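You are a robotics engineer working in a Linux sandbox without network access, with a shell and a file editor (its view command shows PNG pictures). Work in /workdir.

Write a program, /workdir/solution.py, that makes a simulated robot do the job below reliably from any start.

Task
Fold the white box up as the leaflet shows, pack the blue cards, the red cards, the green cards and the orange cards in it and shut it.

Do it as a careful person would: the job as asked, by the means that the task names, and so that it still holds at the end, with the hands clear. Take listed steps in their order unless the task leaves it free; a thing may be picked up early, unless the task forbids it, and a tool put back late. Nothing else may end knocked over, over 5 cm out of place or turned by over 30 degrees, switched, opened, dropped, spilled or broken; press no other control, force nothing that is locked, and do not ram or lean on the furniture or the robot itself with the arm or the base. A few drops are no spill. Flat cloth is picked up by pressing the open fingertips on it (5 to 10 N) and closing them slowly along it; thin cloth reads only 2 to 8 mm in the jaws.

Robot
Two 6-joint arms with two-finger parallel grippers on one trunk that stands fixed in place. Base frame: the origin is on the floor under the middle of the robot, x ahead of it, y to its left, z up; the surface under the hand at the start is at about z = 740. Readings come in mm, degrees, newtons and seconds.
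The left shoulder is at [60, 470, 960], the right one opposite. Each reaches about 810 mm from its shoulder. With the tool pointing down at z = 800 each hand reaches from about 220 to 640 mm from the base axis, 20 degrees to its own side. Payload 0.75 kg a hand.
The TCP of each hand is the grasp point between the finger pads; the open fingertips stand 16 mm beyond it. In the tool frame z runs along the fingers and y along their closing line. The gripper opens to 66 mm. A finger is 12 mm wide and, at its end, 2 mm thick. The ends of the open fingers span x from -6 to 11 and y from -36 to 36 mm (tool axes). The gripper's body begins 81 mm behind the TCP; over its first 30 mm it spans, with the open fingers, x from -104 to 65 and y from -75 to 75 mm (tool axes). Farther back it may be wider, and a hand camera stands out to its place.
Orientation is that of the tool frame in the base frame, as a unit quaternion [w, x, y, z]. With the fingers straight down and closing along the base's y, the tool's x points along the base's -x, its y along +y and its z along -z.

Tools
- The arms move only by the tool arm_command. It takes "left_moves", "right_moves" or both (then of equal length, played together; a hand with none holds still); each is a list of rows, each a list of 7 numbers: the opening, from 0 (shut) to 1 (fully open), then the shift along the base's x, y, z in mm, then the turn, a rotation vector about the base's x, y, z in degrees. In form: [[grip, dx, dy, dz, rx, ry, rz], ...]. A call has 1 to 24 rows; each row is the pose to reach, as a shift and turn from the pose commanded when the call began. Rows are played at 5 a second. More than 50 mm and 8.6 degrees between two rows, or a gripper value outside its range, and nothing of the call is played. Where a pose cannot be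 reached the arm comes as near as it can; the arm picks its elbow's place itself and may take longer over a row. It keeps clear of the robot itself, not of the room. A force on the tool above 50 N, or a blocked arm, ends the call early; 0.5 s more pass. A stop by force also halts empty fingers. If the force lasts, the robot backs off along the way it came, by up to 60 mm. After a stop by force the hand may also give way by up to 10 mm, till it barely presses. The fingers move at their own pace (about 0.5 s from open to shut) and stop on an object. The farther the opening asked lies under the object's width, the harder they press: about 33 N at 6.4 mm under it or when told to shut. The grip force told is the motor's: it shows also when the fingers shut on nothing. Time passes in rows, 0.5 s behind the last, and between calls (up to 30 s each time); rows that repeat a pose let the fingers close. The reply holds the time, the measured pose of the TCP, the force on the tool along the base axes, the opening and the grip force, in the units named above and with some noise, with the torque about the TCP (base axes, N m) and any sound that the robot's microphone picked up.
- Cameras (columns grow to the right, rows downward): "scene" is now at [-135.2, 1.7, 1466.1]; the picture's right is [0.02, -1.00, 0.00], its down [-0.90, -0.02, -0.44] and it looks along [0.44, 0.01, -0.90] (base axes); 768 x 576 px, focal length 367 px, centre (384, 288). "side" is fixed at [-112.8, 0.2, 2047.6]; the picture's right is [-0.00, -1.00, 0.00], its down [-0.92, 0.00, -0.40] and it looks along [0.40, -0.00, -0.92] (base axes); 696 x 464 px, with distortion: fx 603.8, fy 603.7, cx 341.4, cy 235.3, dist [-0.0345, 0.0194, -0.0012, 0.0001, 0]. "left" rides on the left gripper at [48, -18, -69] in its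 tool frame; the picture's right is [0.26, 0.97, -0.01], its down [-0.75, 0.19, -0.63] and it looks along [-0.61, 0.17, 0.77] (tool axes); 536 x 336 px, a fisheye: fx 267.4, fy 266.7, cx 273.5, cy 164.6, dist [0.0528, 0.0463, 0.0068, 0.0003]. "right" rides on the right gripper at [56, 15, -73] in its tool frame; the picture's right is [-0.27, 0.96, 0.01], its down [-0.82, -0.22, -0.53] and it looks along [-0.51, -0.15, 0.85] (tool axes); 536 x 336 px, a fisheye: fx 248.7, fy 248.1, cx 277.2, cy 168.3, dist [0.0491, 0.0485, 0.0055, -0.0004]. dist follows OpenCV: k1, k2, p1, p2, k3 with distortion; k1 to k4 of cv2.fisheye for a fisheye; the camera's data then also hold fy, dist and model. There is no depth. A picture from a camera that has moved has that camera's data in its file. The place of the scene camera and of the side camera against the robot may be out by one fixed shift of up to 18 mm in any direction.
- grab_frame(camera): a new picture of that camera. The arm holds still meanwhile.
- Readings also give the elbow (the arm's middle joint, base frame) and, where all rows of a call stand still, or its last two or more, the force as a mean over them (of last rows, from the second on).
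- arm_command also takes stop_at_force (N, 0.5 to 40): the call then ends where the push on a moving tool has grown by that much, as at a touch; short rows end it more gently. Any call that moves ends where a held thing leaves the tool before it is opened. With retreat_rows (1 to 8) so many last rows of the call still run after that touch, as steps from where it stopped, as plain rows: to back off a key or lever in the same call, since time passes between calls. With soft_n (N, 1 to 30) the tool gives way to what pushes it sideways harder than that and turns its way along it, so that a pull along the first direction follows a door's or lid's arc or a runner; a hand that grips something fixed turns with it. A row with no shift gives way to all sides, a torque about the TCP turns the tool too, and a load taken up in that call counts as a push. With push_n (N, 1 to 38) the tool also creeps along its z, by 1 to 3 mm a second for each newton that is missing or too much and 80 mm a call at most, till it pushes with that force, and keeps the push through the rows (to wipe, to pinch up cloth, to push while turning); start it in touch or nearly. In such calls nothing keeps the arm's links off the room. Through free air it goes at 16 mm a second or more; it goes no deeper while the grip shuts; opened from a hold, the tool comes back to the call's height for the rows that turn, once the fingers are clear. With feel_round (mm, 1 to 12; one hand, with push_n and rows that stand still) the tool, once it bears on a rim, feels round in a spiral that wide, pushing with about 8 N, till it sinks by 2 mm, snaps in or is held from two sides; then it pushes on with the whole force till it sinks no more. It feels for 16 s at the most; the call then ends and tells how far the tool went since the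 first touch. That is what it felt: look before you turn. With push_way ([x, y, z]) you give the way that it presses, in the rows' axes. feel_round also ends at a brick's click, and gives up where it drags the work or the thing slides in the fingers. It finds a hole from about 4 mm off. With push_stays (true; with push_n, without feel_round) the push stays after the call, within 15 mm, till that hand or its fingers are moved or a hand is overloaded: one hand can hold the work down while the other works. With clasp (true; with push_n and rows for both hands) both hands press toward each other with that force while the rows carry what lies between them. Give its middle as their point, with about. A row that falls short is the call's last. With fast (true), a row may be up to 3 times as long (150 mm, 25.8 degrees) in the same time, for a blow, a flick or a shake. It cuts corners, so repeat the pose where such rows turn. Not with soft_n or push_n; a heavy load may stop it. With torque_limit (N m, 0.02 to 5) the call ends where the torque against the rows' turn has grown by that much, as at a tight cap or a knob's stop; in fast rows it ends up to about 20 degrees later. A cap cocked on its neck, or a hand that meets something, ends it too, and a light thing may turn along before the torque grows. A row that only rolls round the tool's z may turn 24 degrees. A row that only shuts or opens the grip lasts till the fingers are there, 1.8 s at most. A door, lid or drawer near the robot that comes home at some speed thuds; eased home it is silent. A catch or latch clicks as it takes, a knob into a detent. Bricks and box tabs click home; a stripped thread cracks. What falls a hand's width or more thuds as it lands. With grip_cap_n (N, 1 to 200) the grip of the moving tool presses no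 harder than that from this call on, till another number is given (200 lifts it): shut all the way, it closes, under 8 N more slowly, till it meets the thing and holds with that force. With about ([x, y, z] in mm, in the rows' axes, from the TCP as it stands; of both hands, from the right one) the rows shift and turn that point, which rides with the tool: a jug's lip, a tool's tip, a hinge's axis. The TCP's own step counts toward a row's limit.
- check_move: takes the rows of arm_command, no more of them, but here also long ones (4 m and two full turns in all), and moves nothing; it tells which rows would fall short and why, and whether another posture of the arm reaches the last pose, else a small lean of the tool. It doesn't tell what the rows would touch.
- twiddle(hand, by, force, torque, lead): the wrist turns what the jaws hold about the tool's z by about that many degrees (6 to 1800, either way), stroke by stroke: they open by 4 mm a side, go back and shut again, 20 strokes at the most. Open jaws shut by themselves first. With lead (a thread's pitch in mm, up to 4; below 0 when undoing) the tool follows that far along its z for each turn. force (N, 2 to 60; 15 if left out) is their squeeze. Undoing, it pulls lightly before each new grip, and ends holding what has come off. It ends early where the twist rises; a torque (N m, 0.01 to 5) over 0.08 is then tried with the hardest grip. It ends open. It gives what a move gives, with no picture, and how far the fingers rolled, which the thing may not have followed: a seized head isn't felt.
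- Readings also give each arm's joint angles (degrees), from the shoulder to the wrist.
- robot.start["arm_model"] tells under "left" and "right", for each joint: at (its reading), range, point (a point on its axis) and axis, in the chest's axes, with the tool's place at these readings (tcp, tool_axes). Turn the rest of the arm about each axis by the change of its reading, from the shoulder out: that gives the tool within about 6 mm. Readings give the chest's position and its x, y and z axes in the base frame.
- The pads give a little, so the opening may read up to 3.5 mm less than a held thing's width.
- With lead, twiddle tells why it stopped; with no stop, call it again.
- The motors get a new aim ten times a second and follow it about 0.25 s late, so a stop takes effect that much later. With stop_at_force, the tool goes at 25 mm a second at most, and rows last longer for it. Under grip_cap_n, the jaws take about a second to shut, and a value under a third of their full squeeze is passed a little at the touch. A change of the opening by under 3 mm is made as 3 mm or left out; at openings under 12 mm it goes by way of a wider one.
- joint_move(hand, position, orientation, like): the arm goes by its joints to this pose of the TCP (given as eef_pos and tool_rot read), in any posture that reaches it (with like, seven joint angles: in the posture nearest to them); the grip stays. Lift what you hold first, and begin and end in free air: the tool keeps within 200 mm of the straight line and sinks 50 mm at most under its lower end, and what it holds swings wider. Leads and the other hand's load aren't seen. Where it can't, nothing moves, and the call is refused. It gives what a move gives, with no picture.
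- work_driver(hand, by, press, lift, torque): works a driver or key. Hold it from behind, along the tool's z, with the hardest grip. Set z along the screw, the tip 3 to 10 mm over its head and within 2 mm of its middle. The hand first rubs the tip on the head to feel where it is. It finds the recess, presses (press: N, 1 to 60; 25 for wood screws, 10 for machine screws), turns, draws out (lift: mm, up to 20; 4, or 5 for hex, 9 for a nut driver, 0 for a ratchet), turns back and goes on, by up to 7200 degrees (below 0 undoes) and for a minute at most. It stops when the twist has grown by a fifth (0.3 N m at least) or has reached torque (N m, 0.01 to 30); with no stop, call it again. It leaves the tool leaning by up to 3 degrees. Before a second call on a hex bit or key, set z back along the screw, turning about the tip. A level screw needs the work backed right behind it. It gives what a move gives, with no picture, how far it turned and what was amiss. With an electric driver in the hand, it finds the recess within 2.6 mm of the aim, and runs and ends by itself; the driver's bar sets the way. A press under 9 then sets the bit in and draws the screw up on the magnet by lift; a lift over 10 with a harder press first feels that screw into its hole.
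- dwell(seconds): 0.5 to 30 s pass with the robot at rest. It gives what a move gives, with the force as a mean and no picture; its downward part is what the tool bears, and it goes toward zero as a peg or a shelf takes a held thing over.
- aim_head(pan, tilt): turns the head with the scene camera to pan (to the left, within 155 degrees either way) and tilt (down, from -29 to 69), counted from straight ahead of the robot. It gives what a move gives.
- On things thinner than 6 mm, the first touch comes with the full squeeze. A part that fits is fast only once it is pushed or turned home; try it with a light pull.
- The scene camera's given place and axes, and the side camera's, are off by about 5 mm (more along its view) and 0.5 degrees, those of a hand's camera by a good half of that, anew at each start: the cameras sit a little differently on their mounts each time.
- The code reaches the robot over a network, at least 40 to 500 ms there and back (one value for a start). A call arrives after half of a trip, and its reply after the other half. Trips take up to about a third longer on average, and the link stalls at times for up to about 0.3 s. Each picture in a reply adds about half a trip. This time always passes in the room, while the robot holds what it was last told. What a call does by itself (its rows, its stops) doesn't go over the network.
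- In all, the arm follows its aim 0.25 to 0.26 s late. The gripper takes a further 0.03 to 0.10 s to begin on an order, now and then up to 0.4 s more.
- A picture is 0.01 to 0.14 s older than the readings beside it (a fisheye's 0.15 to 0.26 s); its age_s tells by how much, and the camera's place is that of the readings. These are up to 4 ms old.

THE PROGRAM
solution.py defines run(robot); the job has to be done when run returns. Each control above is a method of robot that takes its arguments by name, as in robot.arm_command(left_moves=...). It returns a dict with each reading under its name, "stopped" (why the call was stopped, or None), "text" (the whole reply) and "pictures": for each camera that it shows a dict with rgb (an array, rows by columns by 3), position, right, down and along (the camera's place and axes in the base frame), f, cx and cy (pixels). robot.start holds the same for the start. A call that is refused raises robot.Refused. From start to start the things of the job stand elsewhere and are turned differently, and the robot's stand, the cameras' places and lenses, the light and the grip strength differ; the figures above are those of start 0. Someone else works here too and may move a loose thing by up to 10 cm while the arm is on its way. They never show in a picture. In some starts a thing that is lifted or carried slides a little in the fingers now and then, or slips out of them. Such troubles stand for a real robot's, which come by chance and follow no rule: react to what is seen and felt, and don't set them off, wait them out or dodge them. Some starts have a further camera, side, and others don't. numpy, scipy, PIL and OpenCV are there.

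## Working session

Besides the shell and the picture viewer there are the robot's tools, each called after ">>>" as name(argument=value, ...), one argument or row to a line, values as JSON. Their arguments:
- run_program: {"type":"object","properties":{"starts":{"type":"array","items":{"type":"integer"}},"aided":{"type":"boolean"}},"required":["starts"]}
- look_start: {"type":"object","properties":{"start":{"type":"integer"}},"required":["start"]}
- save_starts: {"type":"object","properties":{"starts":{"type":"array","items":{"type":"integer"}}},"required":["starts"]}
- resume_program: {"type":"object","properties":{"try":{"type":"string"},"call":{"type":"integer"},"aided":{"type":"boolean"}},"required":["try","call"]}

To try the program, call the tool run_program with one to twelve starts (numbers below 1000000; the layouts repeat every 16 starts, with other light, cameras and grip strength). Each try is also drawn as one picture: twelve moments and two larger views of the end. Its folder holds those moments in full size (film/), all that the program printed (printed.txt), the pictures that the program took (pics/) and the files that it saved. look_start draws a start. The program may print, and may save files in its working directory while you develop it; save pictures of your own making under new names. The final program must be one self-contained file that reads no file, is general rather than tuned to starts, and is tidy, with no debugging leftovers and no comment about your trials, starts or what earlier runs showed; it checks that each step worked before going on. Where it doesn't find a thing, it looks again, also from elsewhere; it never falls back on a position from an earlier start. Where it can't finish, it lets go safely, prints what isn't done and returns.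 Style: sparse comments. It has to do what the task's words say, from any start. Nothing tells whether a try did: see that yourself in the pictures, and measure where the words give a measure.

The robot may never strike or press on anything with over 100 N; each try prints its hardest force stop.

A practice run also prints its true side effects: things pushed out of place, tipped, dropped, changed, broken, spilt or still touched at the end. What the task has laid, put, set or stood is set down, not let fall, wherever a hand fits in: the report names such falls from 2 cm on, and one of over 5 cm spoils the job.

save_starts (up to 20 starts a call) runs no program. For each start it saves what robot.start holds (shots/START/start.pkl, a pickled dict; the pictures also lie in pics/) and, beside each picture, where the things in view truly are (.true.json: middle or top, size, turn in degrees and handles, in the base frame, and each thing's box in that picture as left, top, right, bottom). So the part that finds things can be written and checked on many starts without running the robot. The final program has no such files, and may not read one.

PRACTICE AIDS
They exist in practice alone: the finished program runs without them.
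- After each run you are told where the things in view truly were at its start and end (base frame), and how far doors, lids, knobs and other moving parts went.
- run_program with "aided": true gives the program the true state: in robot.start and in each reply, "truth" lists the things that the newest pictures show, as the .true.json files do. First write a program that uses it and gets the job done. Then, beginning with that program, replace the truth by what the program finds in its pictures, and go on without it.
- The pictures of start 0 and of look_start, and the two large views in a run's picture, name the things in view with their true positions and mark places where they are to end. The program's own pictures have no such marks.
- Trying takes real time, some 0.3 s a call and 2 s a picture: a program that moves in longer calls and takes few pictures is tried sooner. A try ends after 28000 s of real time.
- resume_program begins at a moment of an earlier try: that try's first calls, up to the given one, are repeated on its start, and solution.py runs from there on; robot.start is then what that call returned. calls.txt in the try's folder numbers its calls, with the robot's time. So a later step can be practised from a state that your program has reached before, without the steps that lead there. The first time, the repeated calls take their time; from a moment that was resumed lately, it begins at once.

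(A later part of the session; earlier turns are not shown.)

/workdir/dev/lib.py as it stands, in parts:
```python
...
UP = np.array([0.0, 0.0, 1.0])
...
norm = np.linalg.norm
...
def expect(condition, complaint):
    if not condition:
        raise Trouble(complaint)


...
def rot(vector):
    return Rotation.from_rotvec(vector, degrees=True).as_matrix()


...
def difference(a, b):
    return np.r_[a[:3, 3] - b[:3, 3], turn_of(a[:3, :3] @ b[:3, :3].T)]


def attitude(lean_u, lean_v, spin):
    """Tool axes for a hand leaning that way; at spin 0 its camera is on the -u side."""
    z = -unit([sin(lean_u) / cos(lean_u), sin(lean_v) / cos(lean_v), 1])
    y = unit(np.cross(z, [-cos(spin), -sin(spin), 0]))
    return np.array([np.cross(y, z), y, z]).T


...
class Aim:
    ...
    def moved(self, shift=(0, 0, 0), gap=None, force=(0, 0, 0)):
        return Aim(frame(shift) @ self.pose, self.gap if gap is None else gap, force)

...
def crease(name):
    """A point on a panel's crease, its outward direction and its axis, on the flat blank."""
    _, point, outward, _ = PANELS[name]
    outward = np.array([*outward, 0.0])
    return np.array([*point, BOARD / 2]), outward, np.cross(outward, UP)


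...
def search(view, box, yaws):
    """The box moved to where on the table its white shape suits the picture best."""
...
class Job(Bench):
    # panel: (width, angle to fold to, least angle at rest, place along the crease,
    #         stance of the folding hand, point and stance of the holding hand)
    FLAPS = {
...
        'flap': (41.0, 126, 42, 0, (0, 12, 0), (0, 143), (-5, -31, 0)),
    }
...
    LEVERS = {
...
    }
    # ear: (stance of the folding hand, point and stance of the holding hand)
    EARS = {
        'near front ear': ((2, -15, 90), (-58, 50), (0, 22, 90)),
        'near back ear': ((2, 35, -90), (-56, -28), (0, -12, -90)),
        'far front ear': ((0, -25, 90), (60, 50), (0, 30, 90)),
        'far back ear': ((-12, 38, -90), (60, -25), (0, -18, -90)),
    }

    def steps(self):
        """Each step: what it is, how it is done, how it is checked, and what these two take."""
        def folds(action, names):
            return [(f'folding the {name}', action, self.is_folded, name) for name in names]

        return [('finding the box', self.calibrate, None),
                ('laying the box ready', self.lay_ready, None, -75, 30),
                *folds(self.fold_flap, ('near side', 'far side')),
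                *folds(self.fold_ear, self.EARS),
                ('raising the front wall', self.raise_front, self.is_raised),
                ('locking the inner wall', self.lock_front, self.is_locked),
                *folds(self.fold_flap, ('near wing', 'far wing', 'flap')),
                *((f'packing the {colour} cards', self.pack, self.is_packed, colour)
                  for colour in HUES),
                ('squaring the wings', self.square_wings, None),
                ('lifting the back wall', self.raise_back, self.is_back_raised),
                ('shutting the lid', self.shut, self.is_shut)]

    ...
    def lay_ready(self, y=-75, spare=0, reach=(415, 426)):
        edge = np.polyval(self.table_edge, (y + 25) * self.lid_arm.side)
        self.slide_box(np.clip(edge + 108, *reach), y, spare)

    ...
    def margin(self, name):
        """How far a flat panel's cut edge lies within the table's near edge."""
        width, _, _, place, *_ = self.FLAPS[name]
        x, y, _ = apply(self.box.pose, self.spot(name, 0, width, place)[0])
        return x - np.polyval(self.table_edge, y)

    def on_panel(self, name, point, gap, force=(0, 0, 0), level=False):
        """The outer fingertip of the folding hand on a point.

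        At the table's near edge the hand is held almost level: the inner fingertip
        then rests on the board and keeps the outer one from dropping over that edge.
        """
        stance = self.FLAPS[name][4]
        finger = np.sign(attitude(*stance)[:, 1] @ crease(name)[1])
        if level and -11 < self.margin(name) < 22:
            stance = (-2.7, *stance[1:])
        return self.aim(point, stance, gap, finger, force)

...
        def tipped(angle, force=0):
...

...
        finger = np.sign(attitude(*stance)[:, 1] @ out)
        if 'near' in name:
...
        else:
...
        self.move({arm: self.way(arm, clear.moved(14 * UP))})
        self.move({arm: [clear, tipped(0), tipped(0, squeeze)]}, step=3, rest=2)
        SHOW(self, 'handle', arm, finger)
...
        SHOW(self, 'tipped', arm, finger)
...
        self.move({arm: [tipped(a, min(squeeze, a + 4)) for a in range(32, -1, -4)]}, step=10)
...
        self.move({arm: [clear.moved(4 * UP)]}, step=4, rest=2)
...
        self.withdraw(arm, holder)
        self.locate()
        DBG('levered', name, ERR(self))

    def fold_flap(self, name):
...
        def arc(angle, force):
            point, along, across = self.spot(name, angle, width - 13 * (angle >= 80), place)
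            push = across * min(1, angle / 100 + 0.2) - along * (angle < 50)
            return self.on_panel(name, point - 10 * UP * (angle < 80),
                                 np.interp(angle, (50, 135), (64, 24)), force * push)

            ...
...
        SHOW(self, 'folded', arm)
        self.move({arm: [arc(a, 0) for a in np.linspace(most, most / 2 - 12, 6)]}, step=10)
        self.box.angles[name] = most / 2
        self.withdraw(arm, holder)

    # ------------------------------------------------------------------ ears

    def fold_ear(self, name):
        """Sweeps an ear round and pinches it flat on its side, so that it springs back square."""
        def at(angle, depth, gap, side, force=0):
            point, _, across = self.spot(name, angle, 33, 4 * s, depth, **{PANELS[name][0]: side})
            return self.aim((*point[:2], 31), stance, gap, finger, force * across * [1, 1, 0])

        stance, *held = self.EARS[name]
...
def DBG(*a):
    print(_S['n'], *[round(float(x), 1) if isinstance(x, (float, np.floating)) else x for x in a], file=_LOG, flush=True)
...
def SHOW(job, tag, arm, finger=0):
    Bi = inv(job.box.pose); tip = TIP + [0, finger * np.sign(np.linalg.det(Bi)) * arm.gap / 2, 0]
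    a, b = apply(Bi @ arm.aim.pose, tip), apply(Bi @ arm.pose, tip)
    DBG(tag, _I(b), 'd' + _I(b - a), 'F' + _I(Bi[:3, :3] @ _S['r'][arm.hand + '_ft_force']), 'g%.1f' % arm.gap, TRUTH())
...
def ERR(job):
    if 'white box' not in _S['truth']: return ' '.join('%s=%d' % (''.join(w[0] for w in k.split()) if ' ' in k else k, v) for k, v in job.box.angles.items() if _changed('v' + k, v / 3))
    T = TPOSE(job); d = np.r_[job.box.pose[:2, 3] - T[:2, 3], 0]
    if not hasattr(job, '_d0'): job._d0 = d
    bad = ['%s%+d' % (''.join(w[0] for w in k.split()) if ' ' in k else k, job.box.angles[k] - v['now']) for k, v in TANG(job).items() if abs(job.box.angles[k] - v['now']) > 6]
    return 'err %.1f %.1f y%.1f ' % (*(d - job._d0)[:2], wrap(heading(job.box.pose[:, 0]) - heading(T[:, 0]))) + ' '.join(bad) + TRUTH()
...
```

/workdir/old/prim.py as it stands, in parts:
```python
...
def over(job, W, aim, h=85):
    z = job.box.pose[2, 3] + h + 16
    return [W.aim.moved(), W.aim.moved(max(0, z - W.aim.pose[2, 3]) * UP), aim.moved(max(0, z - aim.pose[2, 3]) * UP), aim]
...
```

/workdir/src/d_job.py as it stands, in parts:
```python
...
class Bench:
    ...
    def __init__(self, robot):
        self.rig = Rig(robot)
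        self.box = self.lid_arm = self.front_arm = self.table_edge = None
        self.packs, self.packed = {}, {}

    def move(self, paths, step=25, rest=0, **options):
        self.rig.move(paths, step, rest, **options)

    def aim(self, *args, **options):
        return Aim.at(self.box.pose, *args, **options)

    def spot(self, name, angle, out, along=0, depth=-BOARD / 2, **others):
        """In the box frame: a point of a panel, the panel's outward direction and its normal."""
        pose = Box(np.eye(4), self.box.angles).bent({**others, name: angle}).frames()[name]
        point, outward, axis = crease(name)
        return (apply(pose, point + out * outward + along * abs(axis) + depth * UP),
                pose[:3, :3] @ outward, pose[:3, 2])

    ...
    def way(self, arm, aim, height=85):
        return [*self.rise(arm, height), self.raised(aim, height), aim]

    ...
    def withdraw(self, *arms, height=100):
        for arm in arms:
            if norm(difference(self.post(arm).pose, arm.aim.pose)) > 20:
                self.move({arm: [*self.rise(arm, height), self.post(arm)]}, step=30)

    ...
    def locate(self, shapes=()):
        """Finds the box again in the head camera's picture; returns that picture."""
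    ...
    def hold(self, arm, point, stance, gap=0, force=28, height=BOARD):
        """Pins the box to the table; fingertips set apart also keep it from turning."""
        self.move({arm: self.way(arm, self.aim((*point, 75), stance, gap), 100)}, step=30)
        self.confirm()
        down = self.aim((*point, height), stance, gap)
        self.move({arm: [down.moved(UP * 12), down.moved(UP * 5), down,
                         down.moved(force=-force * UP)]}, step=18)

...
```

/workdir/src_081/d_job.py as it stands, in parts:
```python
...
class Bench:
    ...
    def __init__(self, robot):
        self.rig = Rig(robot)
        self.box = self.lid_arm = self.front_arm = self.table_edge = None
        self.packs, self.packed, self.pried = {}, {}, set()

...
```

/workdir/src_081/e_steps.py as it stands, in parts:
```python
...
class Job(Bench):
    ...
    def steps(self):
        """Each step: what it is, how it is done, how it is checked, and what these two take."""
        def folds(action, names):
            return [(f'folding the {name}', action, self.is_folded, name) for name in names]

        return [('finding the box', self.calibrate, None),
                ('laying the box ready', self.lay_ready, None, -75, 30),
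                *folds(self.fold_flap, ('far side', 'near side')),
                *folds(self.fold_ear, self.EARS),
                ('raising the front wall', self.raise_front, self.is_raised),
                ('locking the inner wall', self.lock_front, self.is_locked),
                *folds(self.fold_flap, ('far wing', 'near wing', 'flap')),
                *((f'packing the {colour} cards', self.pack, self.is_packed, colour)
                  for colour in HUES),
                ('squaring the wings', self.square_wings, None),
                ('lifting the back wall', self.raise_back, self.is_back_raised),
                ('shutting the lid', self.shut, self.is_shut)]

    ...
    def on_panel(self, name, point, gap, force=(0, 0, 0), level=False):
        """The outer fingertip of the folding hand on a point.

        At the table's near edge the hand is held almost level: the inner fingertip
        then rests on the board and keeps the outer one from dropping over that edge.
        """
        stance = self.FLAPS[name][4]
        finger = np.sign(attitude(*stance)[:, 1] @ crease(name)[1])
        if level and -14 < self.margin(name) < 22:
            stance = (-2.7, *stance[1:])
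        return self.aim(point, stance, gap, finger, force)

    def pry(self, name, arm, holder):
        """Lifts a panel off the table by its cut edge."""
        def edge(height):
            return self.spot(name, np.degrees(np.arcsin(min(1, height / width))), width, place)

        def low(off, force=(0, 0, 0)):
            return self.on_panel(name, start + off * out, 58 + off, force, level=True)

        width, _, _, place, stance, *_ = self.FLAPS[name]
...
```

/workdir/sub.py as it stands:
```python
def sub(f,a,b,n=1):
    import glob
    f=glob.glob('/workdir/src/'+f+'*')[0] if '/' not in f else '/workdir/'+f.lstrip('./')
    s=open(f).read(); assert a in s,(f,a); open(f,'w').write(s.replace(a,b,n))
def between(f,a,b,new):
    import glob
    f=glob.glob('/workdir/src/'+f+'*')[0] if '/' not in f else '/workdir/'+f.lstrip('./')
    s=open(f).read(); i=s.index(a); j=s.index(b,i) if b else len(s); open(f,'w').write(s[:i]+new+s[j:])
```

```bash
cd /workdir && cp -r src src_081 && python3 - <<'EOF'
import glob,re,collections
T=collections.defaultdict(dict)
for f in sorted(glob.glob('runs/0[6-8]*_start*/log.txt')):
    s=int(re.search(r'start(\d+)',f)[1])
    for l in open(f):
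        m=re.search(r' table \[\s*(-?\d+)\.\s+(\d+)\.\]',l)
        if m: T[s%16][s]=m[2]+'/'+m[1]
for k in sorted(T): print(k,*T[k].values(),end=' | ')
from sub import *
sub('d_',"self.packs, self.packed, self.pried = {}, {}, set()","self.packs, self.packed = {}, {}")
between('e_',"        'far side': (49.2","    # ear: (stance",'''        'near side': (49.2, 140, 55, -38, (-9, 30, -90), (62, -50), (0, -25, 90)),
        'far side': (49.2, 140, 55, -52, (6, -25, 90), (-58, -35), (0, 31, -90)),
        'near wing': (41.9, 178, 84, 12, (-9, -30, 90), (65, 232), (0, 28, -90)),
        'far wing': (41.9, 178, 84, 18, (6, 28, -90), (-58, 208), (0, -30, 90)),
        'flap': (41.0, 126, 42, 0, (0, 12, 0), (0, 143), (-5, -31, 0)),
    }
    # panel: (the panel by which the box is tipped over its crease, the place on that one,
    #         the stance of the hand there, the share of the tilt that this hand follows)
    LEVERS = {
        'near side': ('far side', -50, (6, -25, 90), 0.3),
        'far side': ('near side', 35, (0, 28, -90), 0.3),
        'near wing': ('far wing', 18, (6, 28, -90), 0.3),
        'far wing': ('near side', 30, (0, -22, 90), 0.9),
        'flap': ('near side', 20, (0, -22, 90), 0.7),
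    }
''')
sub('e_',"('far side', 'near side')),","('near side', 'far side')),")
sub('e_',"('far wing', 'near wing', 'flap')),","('near wing', 'far wing', 'flap')),")
sub('e_',"-14 < self.margin(name) < 22","-11 < self.margin(name) < 22")
between('e_',"    def pry(self","    # ------------------------------------------------------------------ ears",'''    def break_crease(self, name, holder, arm):
        """Pins a panel to the table and tips the box over its crease, by a wall or a cut edge."""
        def tipped(angle, force=0):
            turn, lean = rot(-angle * axis), stance + follow * angle * toward
            return self.aim(hinge + turn @ (point - hinge), lean, gap, finger, -force * turn @ out)

        handle, place, stance, follow = self.LEVERS[name]
        (hinge, toward, axis), out = crease(name), crease(handle)[1]
        finger = np.sign(attitude(*stance)[:, 1] @ out)
        if 'near' in name:
            point = self.spot(handle, 0, self.FLAPS[handle][0], place)[0] - 5 * UP
            off, gap, squeeze = 7, 58, 12
        else:
            point, off, gap, squeeze = self.spot(handle, 90, 31, place)[0], 36, 0, 0
        clear = self.aim(point + off * out + UP, stance, 64, finger)
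        pin, pinning = self.FLAPS[name][3:5]
        self.hold(holder, self.spot(name, 0, 12, pin)[0][:2], pinning)
        self.move({arm: self.way(arm, clear.moved(14 * UP))})
        self.move({arm: [clear, tipped(0), tipped(0, squeeze)]}, step=3, rest=2)
        SHOW(self, 'handle', arm, finger)
        self.move({arm: [tipped(a, squeeze) for a in range(2, 39, 4)]}, step=6)
        SHOW(self, 'tipped', arm, finger)
        lost = arm.gap < 0.7 or norm(difference(arm.pose, arm.aim.pose)[:3]) > 25
        expect(not lost, f'the {handle} slipped off the fingers')
        self.move({arm: [tipped(a, min(squeeze, a + 4)) for a in range(32, -1, -4)]}, step=10)
        self.move({arm: [tipped(0)]})
        self.move({holder: [holder.aim.moved(), holder.aim.moved(10 * UP)]})
        self.move({arm: [clear.moved(4 * UP)]}, step=4, rest=2)
        self.box.angles[name] = 8
        self.withdraw(arm, holder)
        self.locate()
        DBG('levered', name, ERR(self))

    def fold_flap(self, name):
        """Gets a fingertip under a panel's edge, which is raised or overhangs, and turns it over."""
        def arc(angle, force):
            point, along, across = self.spot(name, angle, width - 13 * (angle >= 80), place)
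            push = across * min(1, angle / 100 + 0.2) - along * (angle < 50)
            return self.on_panel(name, point - 10 * UP * (angle < 80),
                                 np.interp(angle, (50, 135), (64, 24)), force * push)

        width, most, _, place, stance, *held = self.FLAPS[name]
        arm, holder = [self.front_arm, self.lid_arm][::1 if stance[1] < 0 else -1]
        start, out, _ = self.spot(name, 0, width, place)
        self.lay_ready(-75 if 'side' in name else -125)
        if self.box.angles[name] < 5 and self.margin(name) > -11:
            self.break_crease(name, arm, holder)
            self.lay_ready(-75 if 'side' in name else -125)
        self.hold(holder, *held)
        self.move({arm: self.way(arm, self.on_panel(name, start + 7 * out + 5 * UP, 64))})
        self.move({arm: [self.on_panel(name, start + 5 * out, 64, -3 * UP, level=True),
                         self.on_panel(name, start, 62, -3 * UP - 7 * out, level=True)]}, step=4)
        if self.box.angles[name] < 5:
            self.move({arm: [self.on_panel(name, start + z * UP, 62, -12 * out) for z in (-5, 12)],
                       holder: [self.push(holder, 4 * out - 28 * UP)]}, step=2)
            SHOW(self, 'overhang', arm)
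        self.move({arm: [arc(a, 5) for a in np.linspace(18, most, 9)],
                   holder: [self.push(holder, -28 * UP)]}, step=6)
        SHOW(self, 'folded', arm)
        self.move({arm: [arc(a, 0) for a in np.linspace(most, most / 2 - 12, 6)]}, step=10)
        self.box.angles[name] = most / 2
        self.withdraw(arm, holder)

''')
EOF
echo
UNTIL=flap ./build all; for E in 220 320; do MIRROR=$([ $E = 220 ] && echo -1 || echo 1) EDGE=$E timeout 200 ./dry | cut -c1-150; done
```

```text
0 220/0 216/-1 | 1 280/13 284/12 284/12 | 2 220/-2 220/-3 220/-3 220/-3 | 3 232/-3 232/-3 232/-3 | 4 228/1 224/2 228/1 232/0 | 5 260/1 256/0 256/0 | 6 296/0 292/1 296/0 | 7 240/6 244/6 244/6 240/6 | 8 236/-11 232/-10 | 9 248/6 248/6 244/6 | 10 292/-12 292/-12 | 11 304/-11 304/-11 304/-11 | 12 224/-2 224/-1 224/-2 | 13 292/-1 292/-1 292/-2 | 14 252/11 252/10 252/10 | 15 260/-3 260/-2 264/-4 | 
35 ['r'] nearside fold_flap:16 {'trunk': 9}
185 ['l', 'r'] locking lock_front:6>flatten:9>work_against:8 {'hands': 17}
186 ['l'] locking lock_front:6>flatten:14 {'hands': 17}
259 ['l'] farwing fold_flap:15>hold:2 {'hands': 6}
260 ['l'] farwing fold_flap:15>hold:5 {'hands': 11}
266 ['l'] farwing fold_flap:28>withdraw:3 {'hands': 6}
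dry ok: 288 moves, 791 s
45 ['r'] farside fold_flap:16 {'reach': 580}
79 ['l'] farfrontear fold_ear:11>hold:2 {'reach': 578}
80 ['l'] farfrontear fold_ear:11>hold:5 {'lim': 7}
88 ['l'] farfrontear fold_ear:21>withdraw:3 {'reach': 578, 'lim': 7}
163 ['l', 'r'] locking lock_front:6>flatten:9>work_against:8 {'hands': 17}
164 ['r'] locking lock_front:6>flatten:14 {'hands': 17}
226 ['r'] farwing fold_flap:15>hold:2 {'hands': 6}
227 ['r'] farwing fold_flap:15>hold:5 {'hands': 11}
233 ['r'] farwing fold_flap:28>withdraw:3 {'hands': 6}
dry ok: 255 moves, 702 s
```

```bash
cd /workdir && python3 - <<'EOF'
from sub import *
sub('e_',"-38, (-9, 30, -90), (62, -50)","-38, (-8, 30, -90), (62, -50)")
sub('e_',"-52, (6, -25, 90), (-58, -35)","-52, (6, -26, 90), (-58, -35)")
sub('e_',"12, (-9, -30, 90), (65, 232), (0, 28, -90)","4, (-8, -30, 90), (65, 226), (0, 28, -90)")
sub('e_',"84, 18, (6, 28, -90), (-58, 208)","84, 10, (6, 30, -90), (-58, 195)")
sub('e_',"('far wing', 18, (6, 28, -90), 0.3)","('far wing', 12, (6, 29, -90), 0.3)")
sub('e_',"""        self.move({arm: self.way(arm, clear.moved(14 * UP))})
        self.move({arm: [clear, tipped(0), tipped(0, squeeze)]}, step=3, rest=2)
""","""        self.move({arm: self.way(arm, clear.moved(14 * UP))})
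        self.move({arm: [clear, tipped(0)]}, step=4)
        self.move({arm: [tipped(0, squeeze)],
                   holder: [self.push(holder, 0.6 * squeeze * out - 28 * UP)]}, rest=2)
""")
sub('e_',"""        self.move({arm: [tipped(a, min(squeeze, a + 4)) for a in range(32, -1, -4)]}, step=10)
        self.move({arm: [tipped(0)]})
""","""        self.move({arm: [tipped(a, squeeze) for a in range(32, -1, -4)]}, step=10)
        self.move({arm: [tipped(0)], holder: [self.push(holder, -28 * UP)]})
""")
EOF
UNTIL=flap ./build all; for E in 220 320; do MIRROR=$([ $E = 220 ] && echo -1 || echo 1) EDGE=$E timeout 200 ./dry | grep -v locking | cut -c1-150; done; TRIES=3 UNTIL=flap ./build all; timeout 300 ./smoke 3000 | grep -iE "trace|error" | head -3
```

```text
263 ['l'] farwing fold_flap:15>hold:2 {'hands': 7}
270 ['l'] farwing fold_flap:28>withdraw:3 {'hands': 7}
dry ok: 293 moves, 794 s
46 ['r'] farside fold_flap:16 {'reach': 578}
80 ['l'] farfrontear fold_ear:11>hold:2 {'reach': 578}
81 ['l'] farfrontear fold_ear:11>hold:5 {'lim': 7}
89 ['l'] farfrontear fold_ear:21>withdraw:3 {'reach': 578, 'lim': 7}
228 ['r'] farwing fold_flap:15>hold:2 {'hands': 7}
230 ['l'] farwing fold_flap:16 {'lim': 7}
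231 ['l'] farwing fold_flap:17 {'lim': 7}
235 ['r'] farwing fold_flap:28>withdraw:3 {'hands': 7}
dry ok: 258 moves, 704 s
```

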